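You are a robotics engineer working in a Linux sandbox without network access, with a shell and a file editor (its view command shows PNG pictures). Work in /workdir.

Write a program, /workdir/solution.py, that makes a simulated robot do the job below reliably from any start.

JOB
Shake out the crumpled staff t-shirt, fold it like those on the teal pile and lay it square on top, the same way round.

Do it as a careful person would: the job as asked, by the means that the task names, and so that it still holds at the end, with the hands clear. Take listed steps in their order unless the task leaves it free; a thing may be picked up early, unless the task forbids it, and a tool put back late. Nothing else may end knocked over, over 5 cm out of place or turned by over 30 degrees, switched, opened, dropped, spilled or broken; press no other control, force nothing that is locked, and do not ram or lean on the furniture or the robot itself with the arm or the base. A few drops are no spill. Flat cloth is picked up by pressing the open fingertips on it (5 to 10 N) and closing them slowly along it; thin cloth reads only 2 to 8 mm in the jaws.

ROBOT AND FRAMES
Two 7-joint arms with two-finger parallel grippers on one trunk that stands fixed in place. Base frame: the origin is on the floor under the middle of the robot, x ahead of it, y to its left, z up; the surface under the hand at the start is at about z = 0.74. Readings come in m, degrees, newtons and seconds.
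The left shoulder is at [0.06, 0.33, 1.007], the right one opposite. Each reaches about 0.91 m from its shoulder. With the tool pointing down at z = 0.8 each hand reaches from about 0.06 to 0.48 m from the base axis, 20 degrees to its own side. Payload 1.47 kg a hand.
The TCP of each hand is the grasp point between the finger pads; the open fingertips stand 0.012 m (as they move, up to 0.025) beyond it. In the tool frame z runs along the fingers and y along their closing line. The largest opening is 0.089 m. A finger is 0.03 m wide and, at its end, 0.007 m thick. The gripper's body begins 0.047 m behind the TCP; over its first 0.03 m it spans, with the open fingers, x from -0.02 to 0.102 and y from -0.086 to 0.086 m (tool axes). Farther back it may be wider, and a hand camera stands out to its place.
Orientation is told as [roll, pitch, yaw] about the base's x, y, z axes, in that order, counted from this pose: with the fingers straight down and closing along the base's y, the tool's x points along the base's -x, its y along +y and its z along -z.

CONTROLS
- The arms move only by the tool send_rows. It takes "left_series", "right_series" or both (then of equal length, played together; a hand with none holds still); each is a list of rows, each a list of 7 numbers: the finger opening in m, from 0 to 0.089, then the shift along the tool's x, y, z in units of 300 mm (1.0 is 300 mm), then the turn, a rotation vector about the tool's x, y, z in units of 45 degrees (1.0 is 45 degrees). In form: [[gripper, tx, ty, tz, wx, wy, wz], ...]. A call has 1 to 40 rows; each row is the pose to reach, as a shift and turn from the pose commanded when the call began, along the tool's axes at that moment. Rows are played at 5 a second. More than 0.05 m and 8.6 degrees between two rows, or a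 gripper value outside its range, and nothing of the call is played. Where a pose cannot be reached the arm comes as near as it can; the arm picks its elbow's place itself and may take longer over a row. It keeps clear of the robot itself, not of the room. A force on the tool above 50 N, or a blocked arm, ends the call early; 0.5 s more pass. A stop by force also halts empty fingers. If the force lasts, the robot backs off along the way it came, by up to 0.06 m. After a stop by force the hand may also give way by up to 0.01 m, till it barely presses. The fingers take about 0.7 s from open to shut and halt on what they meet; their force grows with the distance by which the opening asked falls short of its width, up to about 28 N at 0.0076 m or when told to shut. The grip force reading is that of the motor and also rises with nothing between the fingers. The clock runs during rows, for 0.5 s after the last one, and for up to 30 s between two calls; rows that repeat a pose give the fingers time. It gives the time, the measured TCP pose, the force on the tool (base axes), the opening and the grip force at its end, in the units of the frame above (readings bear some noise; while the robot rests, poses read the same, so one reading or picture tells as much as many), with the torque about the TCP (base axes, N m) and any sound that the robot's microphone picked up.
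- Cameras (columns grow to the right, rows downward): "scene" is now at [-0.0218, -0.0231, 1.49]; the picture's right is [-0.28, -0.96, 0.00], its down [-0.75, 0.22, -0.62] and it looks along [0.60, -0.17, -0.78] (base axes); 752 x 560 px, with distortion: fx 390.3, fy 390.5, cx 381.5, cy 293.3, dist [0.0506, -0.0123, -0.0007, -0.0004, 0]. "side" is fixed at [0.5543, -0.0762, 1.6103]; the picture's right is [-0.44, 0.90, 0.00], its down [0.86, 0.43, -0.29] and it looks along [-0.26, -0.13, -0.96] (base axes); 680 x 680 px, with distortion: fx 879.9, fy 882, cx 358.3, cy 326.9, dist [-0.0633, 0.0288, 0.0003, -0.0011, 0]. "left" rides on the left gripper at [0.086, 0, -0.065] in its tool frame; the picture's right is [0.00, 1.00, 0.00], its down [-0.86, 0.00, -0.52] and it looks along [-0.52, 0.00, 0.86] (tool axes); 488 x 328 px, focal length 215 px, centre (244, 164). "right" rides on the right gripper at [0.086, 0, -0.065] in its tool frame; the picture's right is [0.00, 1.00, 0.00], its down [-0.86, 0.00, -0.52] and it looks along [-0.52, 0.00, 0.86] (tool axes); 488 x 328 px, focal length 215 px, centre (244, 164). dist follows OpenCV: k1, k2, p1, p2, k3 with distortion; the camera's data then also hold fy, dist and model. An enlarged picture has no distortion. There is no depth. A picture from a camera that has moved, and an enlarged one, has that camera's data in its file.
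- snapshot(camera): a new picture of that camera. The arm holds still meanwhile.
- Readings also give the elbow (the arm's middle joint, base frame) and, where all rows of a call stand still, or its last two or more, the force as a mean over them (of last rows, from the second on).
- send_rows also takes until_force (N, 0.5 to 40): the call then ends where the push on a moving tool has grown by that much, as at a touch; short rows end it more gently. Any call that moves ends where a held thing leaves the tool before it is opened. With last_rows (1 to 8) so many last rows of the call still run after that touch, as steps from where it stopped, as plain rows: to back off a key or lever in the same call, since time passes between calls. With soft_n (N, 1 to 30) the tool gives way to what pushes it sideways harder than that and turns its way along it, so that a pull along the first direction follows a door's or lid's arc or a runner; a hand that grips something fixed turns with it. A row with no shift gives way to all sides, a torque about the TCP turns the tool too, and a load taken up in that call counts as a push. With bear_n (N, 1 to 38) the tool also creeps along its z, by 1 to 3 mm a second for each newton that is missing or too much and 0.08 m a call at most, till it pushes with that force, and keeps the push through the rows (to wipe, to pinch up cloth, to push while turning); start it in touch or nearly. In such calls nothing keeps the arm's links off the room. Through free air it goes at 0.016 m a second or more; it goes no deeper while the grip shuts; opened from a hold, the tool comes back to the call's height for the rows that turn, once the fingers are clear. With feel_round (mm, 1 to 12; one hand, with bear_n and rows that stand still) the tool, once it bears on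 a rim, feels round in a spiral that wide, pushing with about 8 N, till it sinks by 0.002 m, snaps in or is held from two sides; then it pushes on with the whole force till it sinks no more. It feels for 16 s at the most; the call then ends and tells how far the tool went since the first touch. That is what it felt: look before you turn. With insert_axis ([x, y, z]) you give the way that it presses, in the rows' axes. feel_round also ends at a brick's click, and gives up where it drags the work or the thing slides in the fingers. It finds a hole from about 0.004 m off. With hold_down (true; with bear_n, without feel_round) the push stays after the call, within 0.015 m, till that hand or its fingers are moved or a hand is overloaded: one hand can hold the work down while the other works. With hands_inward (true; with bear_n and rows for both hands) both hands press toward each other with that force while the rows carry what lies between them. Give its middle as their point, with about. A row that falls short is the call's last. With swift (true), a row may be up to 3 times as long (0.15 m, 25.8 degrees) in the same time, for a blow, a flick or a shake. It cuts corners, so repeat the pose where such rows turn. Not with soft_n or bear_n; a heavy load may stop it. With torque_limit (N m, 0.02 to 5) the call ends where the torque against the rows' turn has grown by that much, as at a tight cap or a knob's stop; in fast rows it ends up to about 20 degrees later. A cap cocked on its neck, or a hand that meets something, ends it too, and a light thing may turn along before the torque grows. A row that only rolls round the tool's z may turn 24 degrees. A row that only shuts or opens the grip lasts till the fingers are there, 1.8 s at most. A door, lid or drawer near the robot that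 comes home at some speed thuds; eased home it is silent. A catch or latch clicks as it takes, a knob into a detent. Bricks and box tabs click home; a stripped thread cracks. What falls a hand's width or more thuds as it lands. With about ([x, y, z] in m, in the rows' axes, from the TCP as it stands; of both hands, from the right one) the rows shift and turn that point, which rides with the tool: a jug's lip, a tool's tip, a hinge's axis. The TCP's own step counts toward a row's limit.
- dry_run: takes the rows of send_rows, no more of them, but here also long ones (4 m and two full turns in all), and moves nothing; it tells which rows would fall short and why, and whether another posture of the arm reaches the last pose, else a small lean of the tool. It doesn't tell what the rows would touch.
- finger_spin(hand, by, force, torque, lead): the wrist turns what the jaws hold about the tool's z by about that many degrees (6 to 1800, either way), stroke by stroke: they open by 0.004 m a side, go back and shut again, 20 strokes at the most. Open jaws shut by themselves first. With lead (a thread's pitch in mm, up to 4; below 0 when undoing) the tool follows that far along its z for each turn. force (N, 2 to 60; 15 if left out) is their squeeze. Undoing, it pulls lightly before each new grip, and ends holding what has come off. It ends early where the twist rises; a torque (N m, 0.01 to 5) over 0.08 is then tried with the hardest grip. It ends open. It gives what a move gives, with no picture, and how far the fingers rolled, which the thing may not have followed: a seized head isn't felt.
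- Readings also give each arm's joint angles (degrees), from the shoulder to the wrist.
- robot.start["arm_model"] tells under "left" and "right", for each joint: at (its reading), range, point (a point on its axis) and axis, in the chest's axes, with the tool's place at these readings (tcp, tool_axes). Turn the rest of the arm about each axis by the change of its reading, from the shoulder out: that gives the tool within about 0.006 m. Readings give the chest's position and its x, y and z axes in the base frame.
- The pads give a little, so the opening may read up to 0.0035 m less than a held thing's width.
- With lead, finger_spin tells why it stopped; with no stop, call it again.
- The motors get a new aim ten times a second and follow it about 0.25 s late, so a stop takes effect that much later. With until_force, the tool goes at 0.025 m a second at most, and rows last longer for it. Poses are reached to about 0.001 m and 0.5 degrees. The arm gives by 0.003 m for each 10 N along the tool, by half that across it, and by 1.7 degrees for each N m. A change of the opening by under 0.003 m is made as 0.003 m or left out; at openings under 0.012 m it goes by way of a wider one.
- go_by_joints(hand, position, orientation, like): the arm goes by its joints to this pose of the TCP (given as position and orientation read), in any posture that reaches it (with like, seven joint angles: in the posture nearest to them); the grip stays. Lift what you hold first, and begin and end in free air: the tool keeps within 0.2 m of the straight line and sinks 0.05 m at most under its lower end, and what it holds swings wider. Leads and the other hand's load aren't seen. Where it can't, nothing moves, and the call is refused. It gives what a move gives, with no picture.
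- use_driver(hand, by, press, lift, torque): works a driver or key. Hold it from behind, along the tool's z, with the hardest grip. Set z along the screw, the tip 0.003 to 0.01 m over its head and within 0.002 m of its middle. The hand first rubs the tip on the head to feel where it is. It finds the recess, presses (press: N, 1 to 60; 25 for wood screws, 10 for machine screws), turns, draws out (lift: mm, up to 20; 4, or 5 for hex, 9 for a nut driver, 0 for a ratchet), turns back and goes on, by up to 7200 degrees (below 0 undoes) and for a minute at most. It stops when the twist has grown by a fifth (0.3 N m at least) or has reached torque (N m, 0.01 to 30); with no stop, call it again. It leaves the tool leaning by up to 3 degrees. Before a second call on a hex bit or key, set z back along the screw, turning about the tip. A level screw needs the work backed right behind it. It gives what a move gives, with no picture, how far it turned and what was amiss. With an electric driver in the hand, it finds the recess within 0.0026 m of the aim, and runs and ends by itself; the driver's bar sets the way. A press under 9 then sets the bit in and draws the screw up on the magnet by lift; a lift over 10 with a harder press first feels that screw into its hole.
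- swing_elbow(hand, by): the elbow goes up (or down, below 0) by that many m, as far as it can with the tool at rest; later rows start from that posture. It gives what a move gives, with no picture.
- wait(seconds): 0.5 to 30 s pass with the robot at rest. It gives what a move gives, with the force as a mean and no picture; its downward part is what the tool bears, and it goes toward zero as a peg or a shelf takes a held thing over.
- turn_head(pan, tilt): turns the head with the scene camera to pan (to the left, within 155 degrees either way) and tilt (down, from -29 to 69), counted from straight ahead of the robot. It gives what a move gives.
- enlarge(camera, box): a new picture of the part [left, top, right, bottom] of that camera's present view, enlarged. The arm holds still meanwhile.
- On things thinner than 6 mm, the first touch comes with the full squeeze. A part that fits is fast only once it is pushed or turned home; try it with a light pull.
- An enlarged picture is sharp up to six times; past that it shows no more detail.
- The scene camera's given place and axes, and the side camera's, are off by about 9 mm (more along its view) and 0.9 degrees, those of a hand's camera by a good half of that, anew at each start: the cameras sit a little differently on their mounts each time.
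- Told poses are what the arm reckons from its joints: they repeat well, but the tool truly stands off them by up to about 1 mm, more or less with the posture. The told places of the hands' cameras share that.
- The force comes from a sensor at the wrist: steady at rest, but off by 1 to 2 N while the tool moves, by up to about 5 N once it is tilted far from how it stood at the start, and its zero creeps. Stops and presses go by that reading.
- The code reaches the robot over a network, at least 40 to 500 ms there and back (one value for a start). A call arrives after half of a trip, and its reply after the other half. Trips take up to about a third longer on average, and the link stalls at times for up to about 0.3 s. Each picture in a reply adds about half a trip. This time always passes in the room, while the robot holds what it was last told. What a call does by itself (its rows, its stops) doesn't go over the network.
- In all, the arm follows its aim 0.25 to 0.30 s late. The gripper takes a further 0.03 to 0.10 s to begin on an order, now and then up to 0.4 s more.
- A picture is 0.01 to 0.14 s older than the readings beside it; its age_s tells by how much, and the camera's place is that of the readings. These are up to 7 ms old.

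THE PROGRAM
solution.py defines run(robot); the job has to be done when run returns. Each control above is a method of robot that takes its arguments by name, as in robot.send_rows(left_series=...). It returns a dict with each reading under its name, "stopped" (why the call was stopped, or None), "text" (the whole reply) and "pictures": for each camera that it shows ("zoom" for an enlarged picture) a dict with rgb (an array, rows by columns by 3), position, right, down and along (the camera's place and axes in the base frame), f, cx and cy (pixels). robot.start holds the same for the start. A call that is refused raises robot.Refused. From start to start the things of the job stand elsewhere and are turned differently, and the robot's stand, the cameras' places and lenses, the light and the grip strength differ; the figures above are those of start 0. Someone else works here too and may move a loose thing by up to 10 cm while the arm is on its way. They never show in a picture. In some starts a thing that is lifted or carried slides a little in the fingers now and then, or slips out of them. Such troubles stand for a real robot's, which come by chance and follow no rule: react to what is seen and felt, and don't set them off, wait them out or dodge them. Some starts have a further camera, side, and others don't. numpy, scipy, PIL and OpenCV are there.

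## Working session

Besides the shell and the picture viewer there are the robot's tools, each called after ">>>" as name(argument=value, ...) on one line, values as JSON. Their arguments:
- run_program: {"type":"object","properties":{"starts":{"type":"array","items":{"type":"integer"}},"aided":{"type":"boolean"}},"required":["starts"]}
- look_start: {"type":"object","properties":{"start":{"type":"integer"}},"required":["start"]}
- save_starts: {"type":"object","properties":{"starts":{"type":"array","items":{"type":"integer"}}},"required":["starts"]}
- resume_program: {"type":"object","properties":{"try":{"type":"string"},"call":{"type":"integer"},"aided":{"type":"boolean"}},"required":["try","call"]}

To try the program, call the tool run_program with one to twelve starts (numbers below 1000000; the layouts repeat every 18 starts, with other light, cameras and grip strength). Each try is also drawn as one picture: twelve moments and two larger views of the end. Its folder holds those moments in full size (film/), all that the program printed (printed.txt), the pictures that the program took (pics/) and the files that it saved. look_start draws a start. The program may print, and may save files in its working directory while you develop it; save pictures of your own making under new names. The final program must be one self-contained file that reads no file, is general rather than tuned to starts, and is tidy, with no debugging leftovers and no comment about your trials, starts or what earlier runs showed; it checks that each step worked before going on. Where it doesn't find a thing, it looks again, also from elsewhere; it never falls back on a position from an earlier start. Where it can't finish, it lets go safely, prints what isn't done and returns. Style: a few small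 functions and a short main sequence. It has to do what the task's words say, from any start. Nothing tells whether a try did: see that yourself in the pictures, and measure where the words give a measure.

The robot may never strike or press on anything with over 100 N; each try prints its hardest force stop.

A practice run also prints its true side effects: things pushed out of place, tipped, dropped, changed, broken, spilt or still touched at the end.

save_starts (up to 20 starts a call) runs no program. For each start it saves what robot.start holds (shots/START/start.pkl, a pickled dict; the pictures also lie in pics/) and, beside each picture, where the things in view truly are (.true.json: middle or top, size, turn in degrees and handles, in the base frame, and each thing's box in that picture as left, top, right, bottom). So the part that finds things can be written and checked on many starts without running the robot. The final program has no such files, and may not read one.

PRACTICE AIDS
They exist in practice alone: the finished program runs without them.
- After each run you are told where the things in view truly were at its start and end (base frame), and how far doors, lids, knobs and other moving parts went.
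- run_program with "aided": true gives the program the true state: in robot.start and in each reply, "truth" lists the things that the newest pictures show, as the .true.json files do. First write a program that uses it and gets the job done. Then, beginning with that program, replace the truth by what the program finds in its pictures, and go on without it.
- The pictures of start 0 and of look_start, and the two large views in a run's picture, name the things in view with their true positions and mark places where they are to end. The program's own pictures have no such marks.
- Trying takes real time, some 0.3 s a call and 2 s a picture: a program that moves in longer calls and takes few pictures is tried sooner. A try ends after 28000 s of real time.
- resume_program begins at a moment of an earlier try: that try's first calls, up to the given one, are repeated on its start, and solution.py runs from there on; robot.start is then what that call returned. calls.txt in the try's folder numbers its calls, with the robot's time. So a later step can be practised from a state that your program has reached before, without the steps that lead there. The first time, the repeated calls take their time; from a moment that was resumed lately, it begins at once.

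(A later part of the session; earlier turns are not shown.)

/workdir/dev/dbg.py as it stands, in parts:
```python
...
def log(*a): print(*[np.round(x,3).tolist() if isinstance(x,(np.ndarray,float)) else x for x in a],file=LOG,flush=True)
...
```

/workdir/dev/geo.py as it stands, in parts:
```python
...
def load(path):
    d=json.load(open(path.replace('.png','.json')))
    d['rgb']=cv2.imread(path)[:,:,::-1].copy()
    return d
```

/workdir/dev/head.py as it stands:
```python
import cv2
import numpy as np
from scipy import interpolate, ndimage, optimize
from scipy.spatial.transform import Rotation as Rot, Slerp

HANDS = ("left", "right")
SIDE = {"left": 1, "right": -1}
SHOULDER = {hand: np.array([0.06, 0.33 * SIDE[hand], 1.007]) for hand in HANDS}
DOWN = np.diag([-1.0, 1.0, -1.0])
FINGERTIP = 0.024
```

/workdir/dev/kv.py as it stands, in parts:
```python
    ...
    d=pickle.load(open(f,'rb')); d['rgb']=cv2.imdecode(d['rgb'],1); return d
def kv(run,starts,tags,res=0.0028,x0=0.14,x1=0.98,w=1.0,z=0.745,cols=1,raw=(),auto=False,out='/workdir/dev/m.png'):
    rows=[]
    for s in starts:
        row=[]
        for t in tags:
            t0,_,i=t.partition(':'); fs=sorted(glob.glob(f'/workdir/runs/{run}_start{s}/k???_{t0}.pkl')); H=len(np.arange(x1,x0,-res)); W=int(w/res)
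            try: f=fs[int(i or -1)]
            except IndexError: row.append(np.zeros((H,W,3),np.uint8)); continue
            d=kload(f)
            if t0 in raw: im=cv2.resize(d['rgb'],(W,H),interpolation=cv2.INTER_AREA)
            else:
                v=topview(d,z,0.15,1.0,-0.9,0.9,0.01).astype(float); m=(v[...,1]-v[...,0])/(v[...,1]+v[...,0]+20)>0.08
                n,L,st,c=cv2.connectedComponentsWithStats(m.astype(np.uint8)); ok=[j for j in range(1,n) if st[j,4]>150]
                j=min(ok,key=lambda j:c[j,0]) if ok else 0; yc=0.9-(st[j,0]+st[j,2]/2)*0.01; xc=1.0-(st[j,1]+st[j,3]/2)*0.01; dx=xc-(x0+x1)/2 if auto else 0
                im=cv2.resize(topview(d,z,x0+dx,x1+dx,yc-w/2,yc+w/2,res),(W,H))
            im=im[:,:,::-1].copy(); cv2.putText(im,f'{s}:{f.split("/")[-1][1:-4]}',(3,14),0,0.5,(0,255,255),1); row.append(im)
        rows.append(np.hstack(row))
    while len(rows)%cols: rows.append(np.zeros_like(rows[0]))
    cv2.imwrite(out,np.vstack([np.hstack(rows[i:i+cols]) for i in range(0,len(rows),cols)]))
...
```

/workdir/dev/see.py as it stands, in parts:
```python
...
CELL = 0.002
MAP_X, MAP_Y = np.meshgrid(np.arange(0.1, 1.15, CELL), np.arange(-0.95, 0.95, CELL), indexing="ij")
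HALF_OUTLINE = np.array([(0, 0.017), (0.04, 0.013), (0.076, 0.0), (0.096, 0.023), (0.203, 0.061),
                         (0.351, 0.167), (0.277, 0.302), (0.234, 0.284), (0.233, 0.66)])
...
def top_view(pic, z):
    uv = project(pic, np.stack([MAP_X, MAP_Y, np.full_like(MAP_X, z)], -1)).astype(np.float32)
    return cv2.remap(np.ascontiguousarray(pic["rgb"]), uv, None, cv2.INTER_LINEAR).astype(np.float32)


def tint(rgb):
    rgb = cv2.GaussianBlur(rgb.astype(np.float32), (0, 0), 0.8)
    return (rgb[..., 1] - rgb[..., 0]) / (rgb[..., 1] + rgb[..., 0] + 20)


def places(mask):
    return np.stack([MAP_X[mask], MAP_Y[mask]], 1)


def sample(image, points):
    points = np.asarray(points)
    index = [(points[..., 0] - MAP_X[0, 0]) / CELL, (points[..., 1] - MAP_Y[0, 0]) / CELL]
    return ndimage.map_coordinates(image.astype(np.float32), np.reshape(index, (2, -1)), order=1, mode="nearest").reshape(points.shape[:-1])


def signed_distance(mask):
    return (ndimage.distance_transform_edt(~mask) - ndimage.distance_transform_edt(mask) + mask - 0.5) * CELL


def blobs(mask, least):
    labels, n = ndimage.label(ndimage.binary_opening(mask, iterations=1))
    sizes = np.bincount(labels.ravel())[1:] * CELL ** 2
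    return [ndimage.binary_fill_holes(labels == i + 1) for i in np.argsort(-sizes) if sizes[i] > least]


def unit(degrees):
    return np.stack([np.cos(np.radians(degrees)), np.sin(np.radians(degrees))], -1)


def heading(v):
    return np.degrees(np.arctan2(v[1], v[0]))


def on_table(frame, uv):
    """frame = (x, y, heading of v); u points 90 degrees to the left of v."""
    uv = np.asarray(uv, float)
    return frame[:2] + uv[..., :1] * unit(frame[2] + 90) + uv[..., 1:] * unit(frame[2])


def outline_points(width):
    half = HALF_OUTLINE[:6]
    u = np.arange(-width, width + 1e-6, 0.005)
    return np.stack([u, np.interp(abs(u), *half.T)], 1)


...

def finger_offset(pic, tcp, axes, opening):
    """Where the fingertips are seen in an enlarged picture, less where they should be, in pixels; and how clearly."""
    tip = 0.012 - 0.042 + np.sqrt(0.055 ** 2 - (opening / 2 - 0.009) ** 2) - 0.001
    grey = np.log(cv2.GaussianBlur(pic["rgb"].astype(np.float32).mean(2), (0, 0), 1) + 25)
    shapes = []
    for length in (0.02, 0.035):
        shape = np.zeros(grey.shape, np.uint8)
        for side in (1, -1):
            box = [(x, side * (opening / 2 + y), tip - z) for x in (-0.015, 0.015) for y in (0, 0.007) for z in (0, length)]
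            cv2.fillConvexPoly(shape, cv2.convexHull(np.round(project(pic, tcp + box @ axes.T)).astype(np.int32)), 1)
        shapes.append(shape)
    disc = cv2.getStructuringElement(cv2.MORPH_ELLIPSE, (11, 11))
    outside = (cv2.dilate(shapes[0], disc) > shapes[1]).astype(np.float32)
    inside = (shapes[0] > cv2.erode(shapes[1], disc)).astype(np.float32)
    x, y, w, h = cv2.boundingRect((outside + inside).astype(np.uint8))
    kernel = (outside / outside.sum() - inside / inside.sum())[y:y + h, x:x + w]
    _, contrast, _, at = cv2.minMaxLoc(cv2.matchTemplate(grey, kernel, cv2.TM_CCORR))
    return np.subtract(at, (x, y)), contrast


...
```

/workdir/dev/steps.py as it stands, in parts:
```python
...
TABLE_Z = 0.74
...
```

View /workdir/runs/006_start12/film.png

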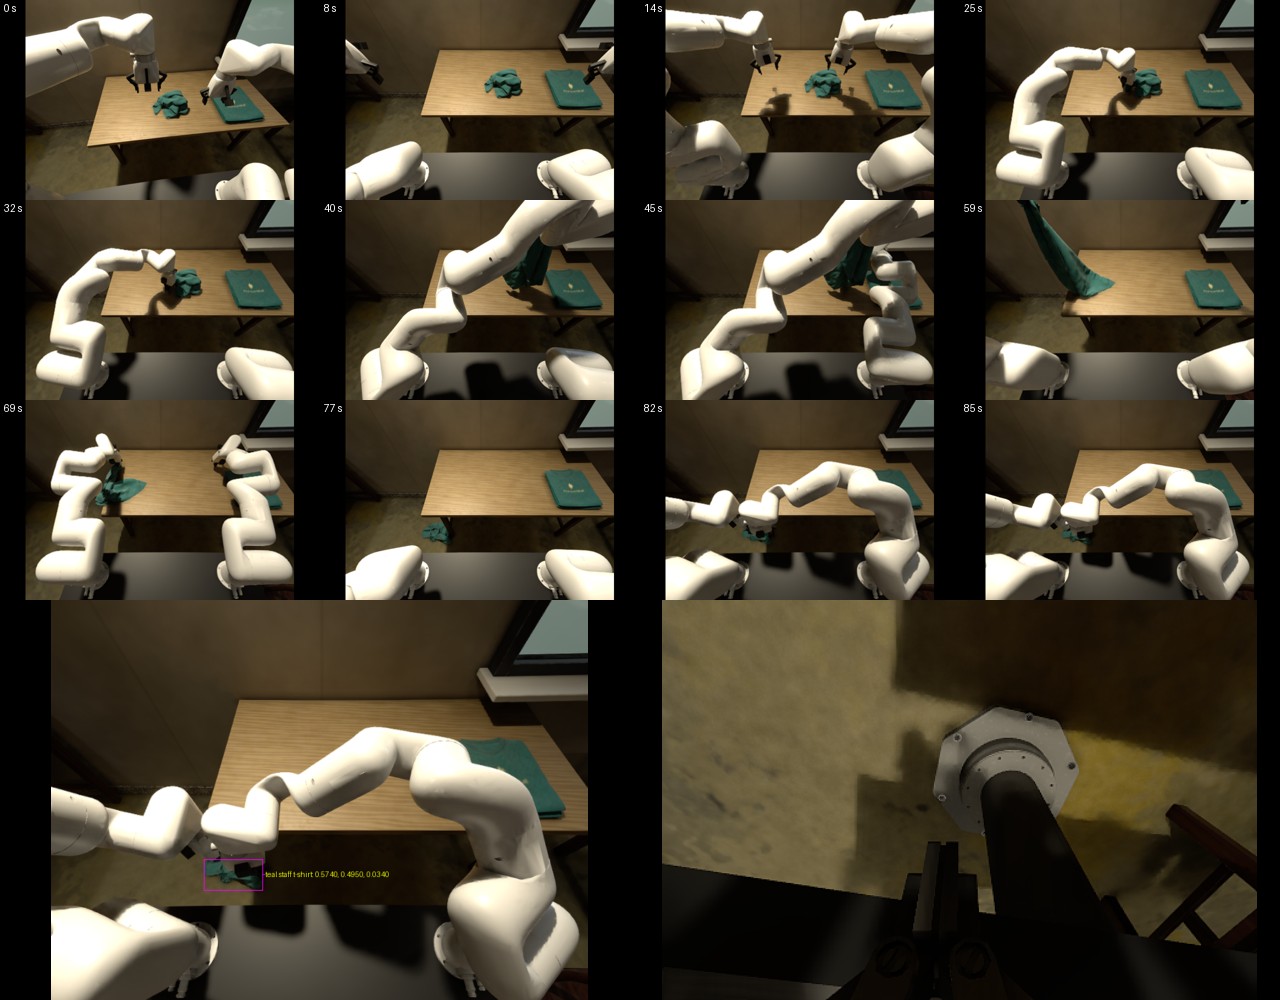

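```bash
cd /workdir && cp dev/see.py dev/see_old.py && python3 - <<'E'
s=open('dev/see.py').read()
a=s.index('def outline_points'); b=s.index('def finger_offset')
new='''def in_frame(frame, points):
    return (points - frame[:2]) @ np.stack([unit(frame[2] + 90), unit(frame[2])], 1)


def outline():
    """Points round the flat shirt, 5 mm apart, and their outward normals."""
    corners = np.vstack([HALF_OUTLINE, HALF_OUTLINE[::-1] * (-1, 1)])
    points, normals = [], []
    for a, b in zip(corners, corners[1:]):
        length = np.linalg.norm(b - a)
        for share in np.arange(0.0025, length, 0.005) / length:
            points.append(a + share * (b - a))
            normals.append(unit(heading(b - a) - 90))
    return np.array(points), np.array(normals)


EDGE, NORMAL = outline()


def edge_gaps(distance, frames, part):
    """How far each point of a part of the outline lies from a like-facing edge of the cloth."""
    frames = np.asarray(frames)[..., None, :]
    on, inside, outside = (sample(distance, on_table(frames, EDGE[part] + out * NORMAL[part])) - out for out in (0, -0.02, 0.02))
    return abs(on) + 0.3 * np.maximum(inside, 0) + 0.3 * np.maximum(-outside, 0)


def refine(distance, frame, part):
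    def miss(step):
        return np.r_[np.minimum(edge_gaps(distance, frame + step * (1, 1, 100), part), 0.025), 0.1 * step]
    def slope(step):
        return np.stack([miss(step + e) - miss(step - e) for e in 0.0005 * np.eye(3)], 1) / 0.001
    fit = optimize.least_squares(miss, np.zeros(3), slope, loss="cauchy", f_scale=0.005, x_scale=0.01, max_nfev=20)
    return frame + fit.x * (1, 1, 100)


def fit_shirt(mask):
    """The frame, with the neck on the cloth's edge, in which most of the flat shirt's outline is found."""
    distance = signed_distance(mask)
    rim = places(mask & ~ndimage.binary_erosion(mask))[::4]
    frames = np.array([(*(point - 0.017 * unit(turn)), turn) for point in rim for turn in range(0, 360, 3)])
    frames = frames[sample(distance, on_table(frames, (0, 0.08))) < -0.03]
    part = np.flatnonzero(EDGE[:, 1] < 0.17)
    rough = np.minimum(edge_gaps(distance, frames, part[::4]), 0.02).mean(1)
    fits = [refine(distance, frame, part) for frame in frames[np.argsort(rough)[:25]]]
    return min(fits, key=lambda frame: np.minimum(edge_gaps(distance, frame, part), 0.015).mean())


def table_edges(pic, inside):
    """Near, far and left edge of the table top round a point on it."""
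    view = top_view(pic, TABLE_Z)
    bare = ndimage.binary_erosion(tint(view) < 0.04, iterations=5) & view.any(2)
    light = np.where(bare, np.log(view.sum(2) + 30), np.nan)
    i, j = ((inside - (MAP_X[0, 0], MAP_Y[0, 0])) / CELL).astype(int)

    def run_length(strip):
        fall = np.ma.median(np.ma.masked_invalid(strip[:-6] - strip[6:]), axis=1).filled(0)
        return CELL * (np.argmax(fall > 0.5 * fall.max()) + 5)
    across = light[:, j - 150:j + 150]
    near, far = inside[0] - run_length(across[i::-1]), inside[0] + run_length(across[i:])
    along = light[(MAP_X[:, 0] > near + 0.1) & (MAP_X[:, 0] < far - 0.1), j:]
    return near, far, inside[1] + run_length(along.T)


def box_of(mask):
    """Frame at the middle of the cloth, v along its length and toward the robot, and its edges (-u, +u, -v, +v)."""
    points = places(mask)
    middle, _, turn = cv2.minAreaRect(points.astype(np.float32))
    frame = np.array([*middle, 180 + (turn + 45) % 90 - 45])
    distance = signed_distance(mask)
    for _ in range(2):
        uv = in_frame(frame, points)
        edges, slopes = [], []
        for axis, sign in ((0, -1), (0, 1), (1, -1), (1, 1)):
            along = np.linspace(-0.65, 0.65, 27) * abs(uv[:, 1 - axis]).max()
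            probes = np.stack([np.full(27, sign * (sign * uv[:, axis]).max()), along][::1 - 2 * axis], 1)
            edge = probes[:, axis] - sign * sample(distance, on_table(frame, probes))
            edges.append(np.median(edge))
            slopes.append(np.median(edge[13:] - edge[:14]) / (along[13] - along[0]))
        frame[2] += np.degrees(np.mean(slopes[:2]))
    return frame, np.array(edges)


def pile_top(pic, mask, z):
    """Middle, heading of v and size of the pile's top, given its outline in a top view at that height."""
    frame, edges = box_of(mask)
    shrink = (pic["position"][2] - z) / (pic["position"][2] - TABLE_Z)
    foot = (edges - (1 - shrink) * in_frame(frame, pic["position"][:2]).repeat(2)) / shrink
    edges = np.where(abs(foot) < abs(edges), foot, edges).reshape(2, 2)
    return np.r_[on_table(frame, edges.mean(1)), frame[2]], edges[:, 1] - edges[:, 0]


'''
s=s[:a]+new+s[b:]
s=s.replace('''    uv = np.asarray(uv, float)
    return frame[:2] + uv[..., :1] * unit(frame[2] + 90) + uv[..., 1:] * unit(frame[2])''','''    frame, uv = np.asarray(frame), np.asarray(uv, float)
    return frame[..., :2] + uv[..., :1] * unit(frame[..., 2] + 90) + uv[..., 1:] * unit(frame[..., 2])''')
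open('dev/see.py','w').write(s)
h=open('dev/head.py').read()
if 'TABLE_Z' not in h: open('dev/head.py','w').write(h.replace('FINGERTIP = 0.024\n','FINGERTIP = 0.024\nTABLE_Z = 0.74\n'))
E
cat > dev/lib.py <<'E'
import pickle,glob,re,time,json,sys
exec(open('/workdir/dev/head.py').read()+open('/workdir/dev/see.py').read())
def kload(f):
    d=pickle.load(open(f,'rb')); d['rgb']=cv2.imdecode(d['rgb'],1); return d
def kf(run,s,tag,i=-1): return kload(sorted(glob.glob(f'/workdir/runs/{run}_start{s}/k???_{tag}.pkl'))[i])
PILE={0:(.475,-.574),1:(.425,-.424),2:(.475,-.524),3:(.475,-.474),4:(.425,-.424),5:(.425,-.424),6:(.425,-.224),7:(.475,-.574),8:(.575,-.574),9:(.525,-.524),10:(.425,-.324),11:(.425,-.524),12:(.625,-.624),13:(.525,-.474),16:(.425,-.324),17:(.575,-.574)}
def px(p): p=np.asarray(p); return np.stack([(p[...,1]-MAP_Y[0,0])/CELL,(p[...,0]-MAP_X[0,0])/CELL],-1)
def dots(im,P,c,r=1):
    for q in px(P).reshape(-1,2): cv2.circle(im,(int(round(q[0])),int(round(q[1]))),r,c,-1)
def crop(im,c,w=0.9,h=0.8,t='',k=1.0):
    q=px(c); W,H=int(w/CELL),int(h/CELL); o=cv2.getRectSubPix(im,(W,H),(float(q[0]),float(q[1])))[::-1,::-1,::-1].copy()
    if k!=1: o=cv2.resize(o,None,fx=k,fy=k,interpolation=cv2.INTER_AREA if k<1 else cv2.INTER_CUBIC)
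    cv2.putText(o,t,(3,14),0,0.45,(0,255,255),1); return o
def sheet(ims,cols,out='/workdir/dev/m.png'):
    while len(ims)%cols: ims=ims+[np.zeros_like(ims[0])]
    cv2.imwrite(out,np.vstack([np.hstack(ims[i:i+cols]) for i in range(0,len(ims),cols)]))
E
cat > /tmp/t1.py <<'E'
exec(open('/workdir/dev/lib.py').read())
ims=[]
for s in [4,1,11,6,16,3,2,13,9,8,12]:
    pic=kf('006',s,'heap'); P=PILE[s]
    bs=blobs(tint(top_view(pic,0.744))>0.06,0.005)
    heap=max(bs[:2],key=lambda b:places(b)[:,1].mean())
    e=table_edges(pic,places(heap).mean(0))
    m=min(blobs(tint(top_view(pic,0.779))>0.06,0.005)[:2],key=lambda b:places(b)[:,1].mean())
    fr,size=pile_top(pic,m,0.779)
    print(s,len(bs),'edges',np.round(np.array(e)-[P[0]-0.235,P[0]+0.465,P[1]+1.024],3),'pile',np.round(fr-[*P,180],3),np.round(size,3))
    pic=kf('006',s,'diag'); v=top_view(pic,0.744); 
    try: m=blobs((tint(v)>0.06)&(MAP_Y>P[1]+0.165),0.005)[0]
    except: continue
    if s==12: continue
    t=time.time(); fr=fit_shirt(m); t=time.time()-t; g=edge_gaps(signed_distance(m),fr,slice(None)); im=v.astype(np.uint8)
    Q=on_table(fr,EDGE); dots(im,Q[g<0.008],(255,255,0)); dots(im,Q[g>=0.008],(255,0,0))
    top=(EDGE[:,1]<0.07)
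    ims.append(crop(im,places(m).mean(0),1.0,0.8,f'{s} {1000*g[top].mean():.1f} {t:.1f}s',0.7))
sheet(ims,4)
E
python3 /tmp/t1.py
```

```text
4 2 edges [ 0.007  0.007 -0.002] pile [-0.014 -0.002 -0.483] [0.264 0.337]
1 2 edges [ 0.008  0.006 -0.005] pile [-0.014 -0.002 -0.848] [0.264 0.337]
11 2 edges [0.007 0.001 0.001] pile [-0.017 -0.001 -0.488] [0.26  0.334]
6 2 edges [0.008 0.004 0.005] pile [-0.015  0.     0.733] [0.267 0.334]
16 2 edges [ 0.004  0.002 -0.003] pile [-0.015 -0.007  0.   ] [0.268 0.338]
3 2 edges [ 0.007  0.003 -0.002] pile [-0.015 -0.002 -0.486] [0.263 0.334]
2 2 edges [0.008 0.006 0.001] pile [-0.015 -0.001 -0.963] [0.262 0.333]
13 2 edges [0.006 0.002 0.001] pile [-0.016 -0.001 -0.486] [0.262 0.332]
9 2 edges [ 0.007  0.005 -0.001] pile [-0.015 -0.003 -0.483] [0.261 0.333]
8 2 edges [ 0.005 -0.001 -0.004] pile [-0.02  -0.004 -0.96 ] [0.261 0.329]
12 2 edges [0.005 0.011 0.008] pile [-0.019  0.001 -0.527] [0.256 0.327]
```

View /workdir/dev/m.png

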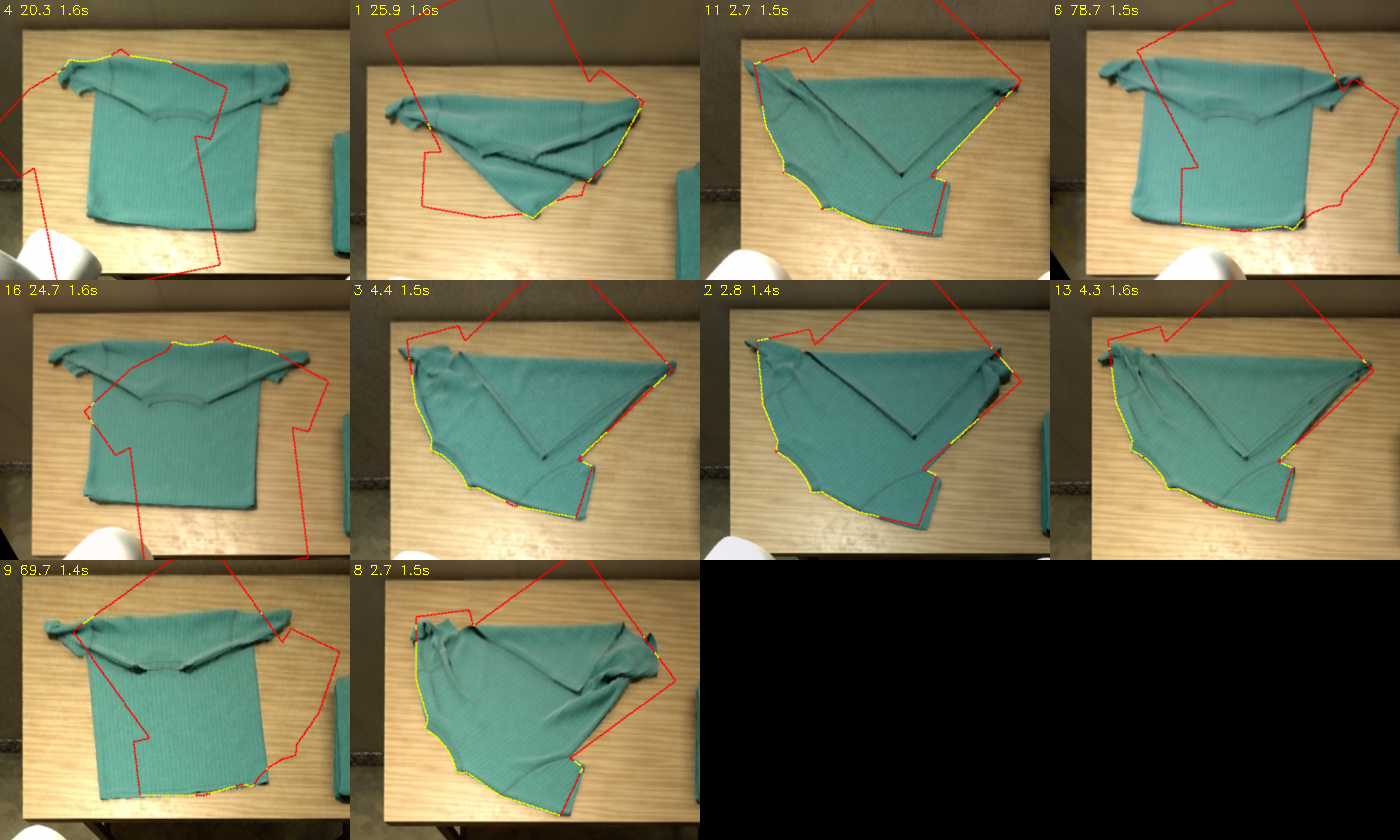

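```bash
cd /workdir && python3 -c "
import json
for t in json.load(open('shots/6/pics/000_scene.true.json'))['things']: print(t)
"; ls shots/6/pics shots/0/pics; cat > /tmp/t2.py <<'E'
exec(open('/workdir/dev/lib.py').read())
ims=[]
for s in [6,4,12]:
    pic=kf('006',s,'heap'); P=PILE[s]
    im=top_view(pic,0.779).astype(np.uint8)
    o=crop(im,P,0.4,0.48,str(s),2.4)
    for L,W,c in ((0.372,0.286,(0,0,255)),):
        cv2.rectangle(o,(int((0.2-W/2)/CELL*2.4),int((0.24-L/2)/CELL*2.4)),(int((0.2+W/2)/CELL*2.4),int((0.24+L/2)/CELL*2.4)),c,1)
    ims.append(o)
sheet(ims,3)
E
python3 /tmp/t2.py
```

```text
{'name': 'teal staff t-shirt', 'centre': [0.416, 0.263, 0.782], 'corners': [[0.545, 0.253, 0.751], [0.364, 0.405, 0.748], [0.298, 0.367, 0.747], [0.368, 0.142, 0.763]], 'top_z': 0.869, 'own_corners': [[0.39, 0.321, 0.742], [0.325, 0.269, 0.741], [0.451, 0.2, 0.741], [0.319, 0.382, 0.741]], 'lies_open': 0.13, 'neck': [0.444, 0.267, 0.748], 'box': [340, 263, 432, 335]}
{'name': 'folded teal t-shirt', 'centre': [0.425, -0.224, 0.769], 'size': [0.286, 0.372, 0.02], 'yaw': -89.0, 'tilt': 0, 'foot_top_z': [0.76, 0.779], 'box': [496, 312, 650, 496]}
{'name': 'folded teal t-shirt', 'centre': [0.431, -0.232, 0.749], 'size': [0.286, 0.372, 0.02], 'yaw': -91.0, 'tilt': 0, 'foot_top_z': [0.736, 0.762], 'box': [493, 376, 630, 501]}
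shots/0/pics:
000_left.json
000_left.png
000_left.true.json
000_right.json
000_right.png
000_right.true.json
000_scene.json
000_scene.png
000_scene.true.json
000_side.json
000_side.png
000_side.true.json

shots/6/pics:
000_left.json
000_left.png
000_left.true.json
000_right.json
000_right.png
000_right.true.json
000_scene.json
000_scene.png
000_scene.true.json
000_side.json
000_side.png
000_side.true.json
```

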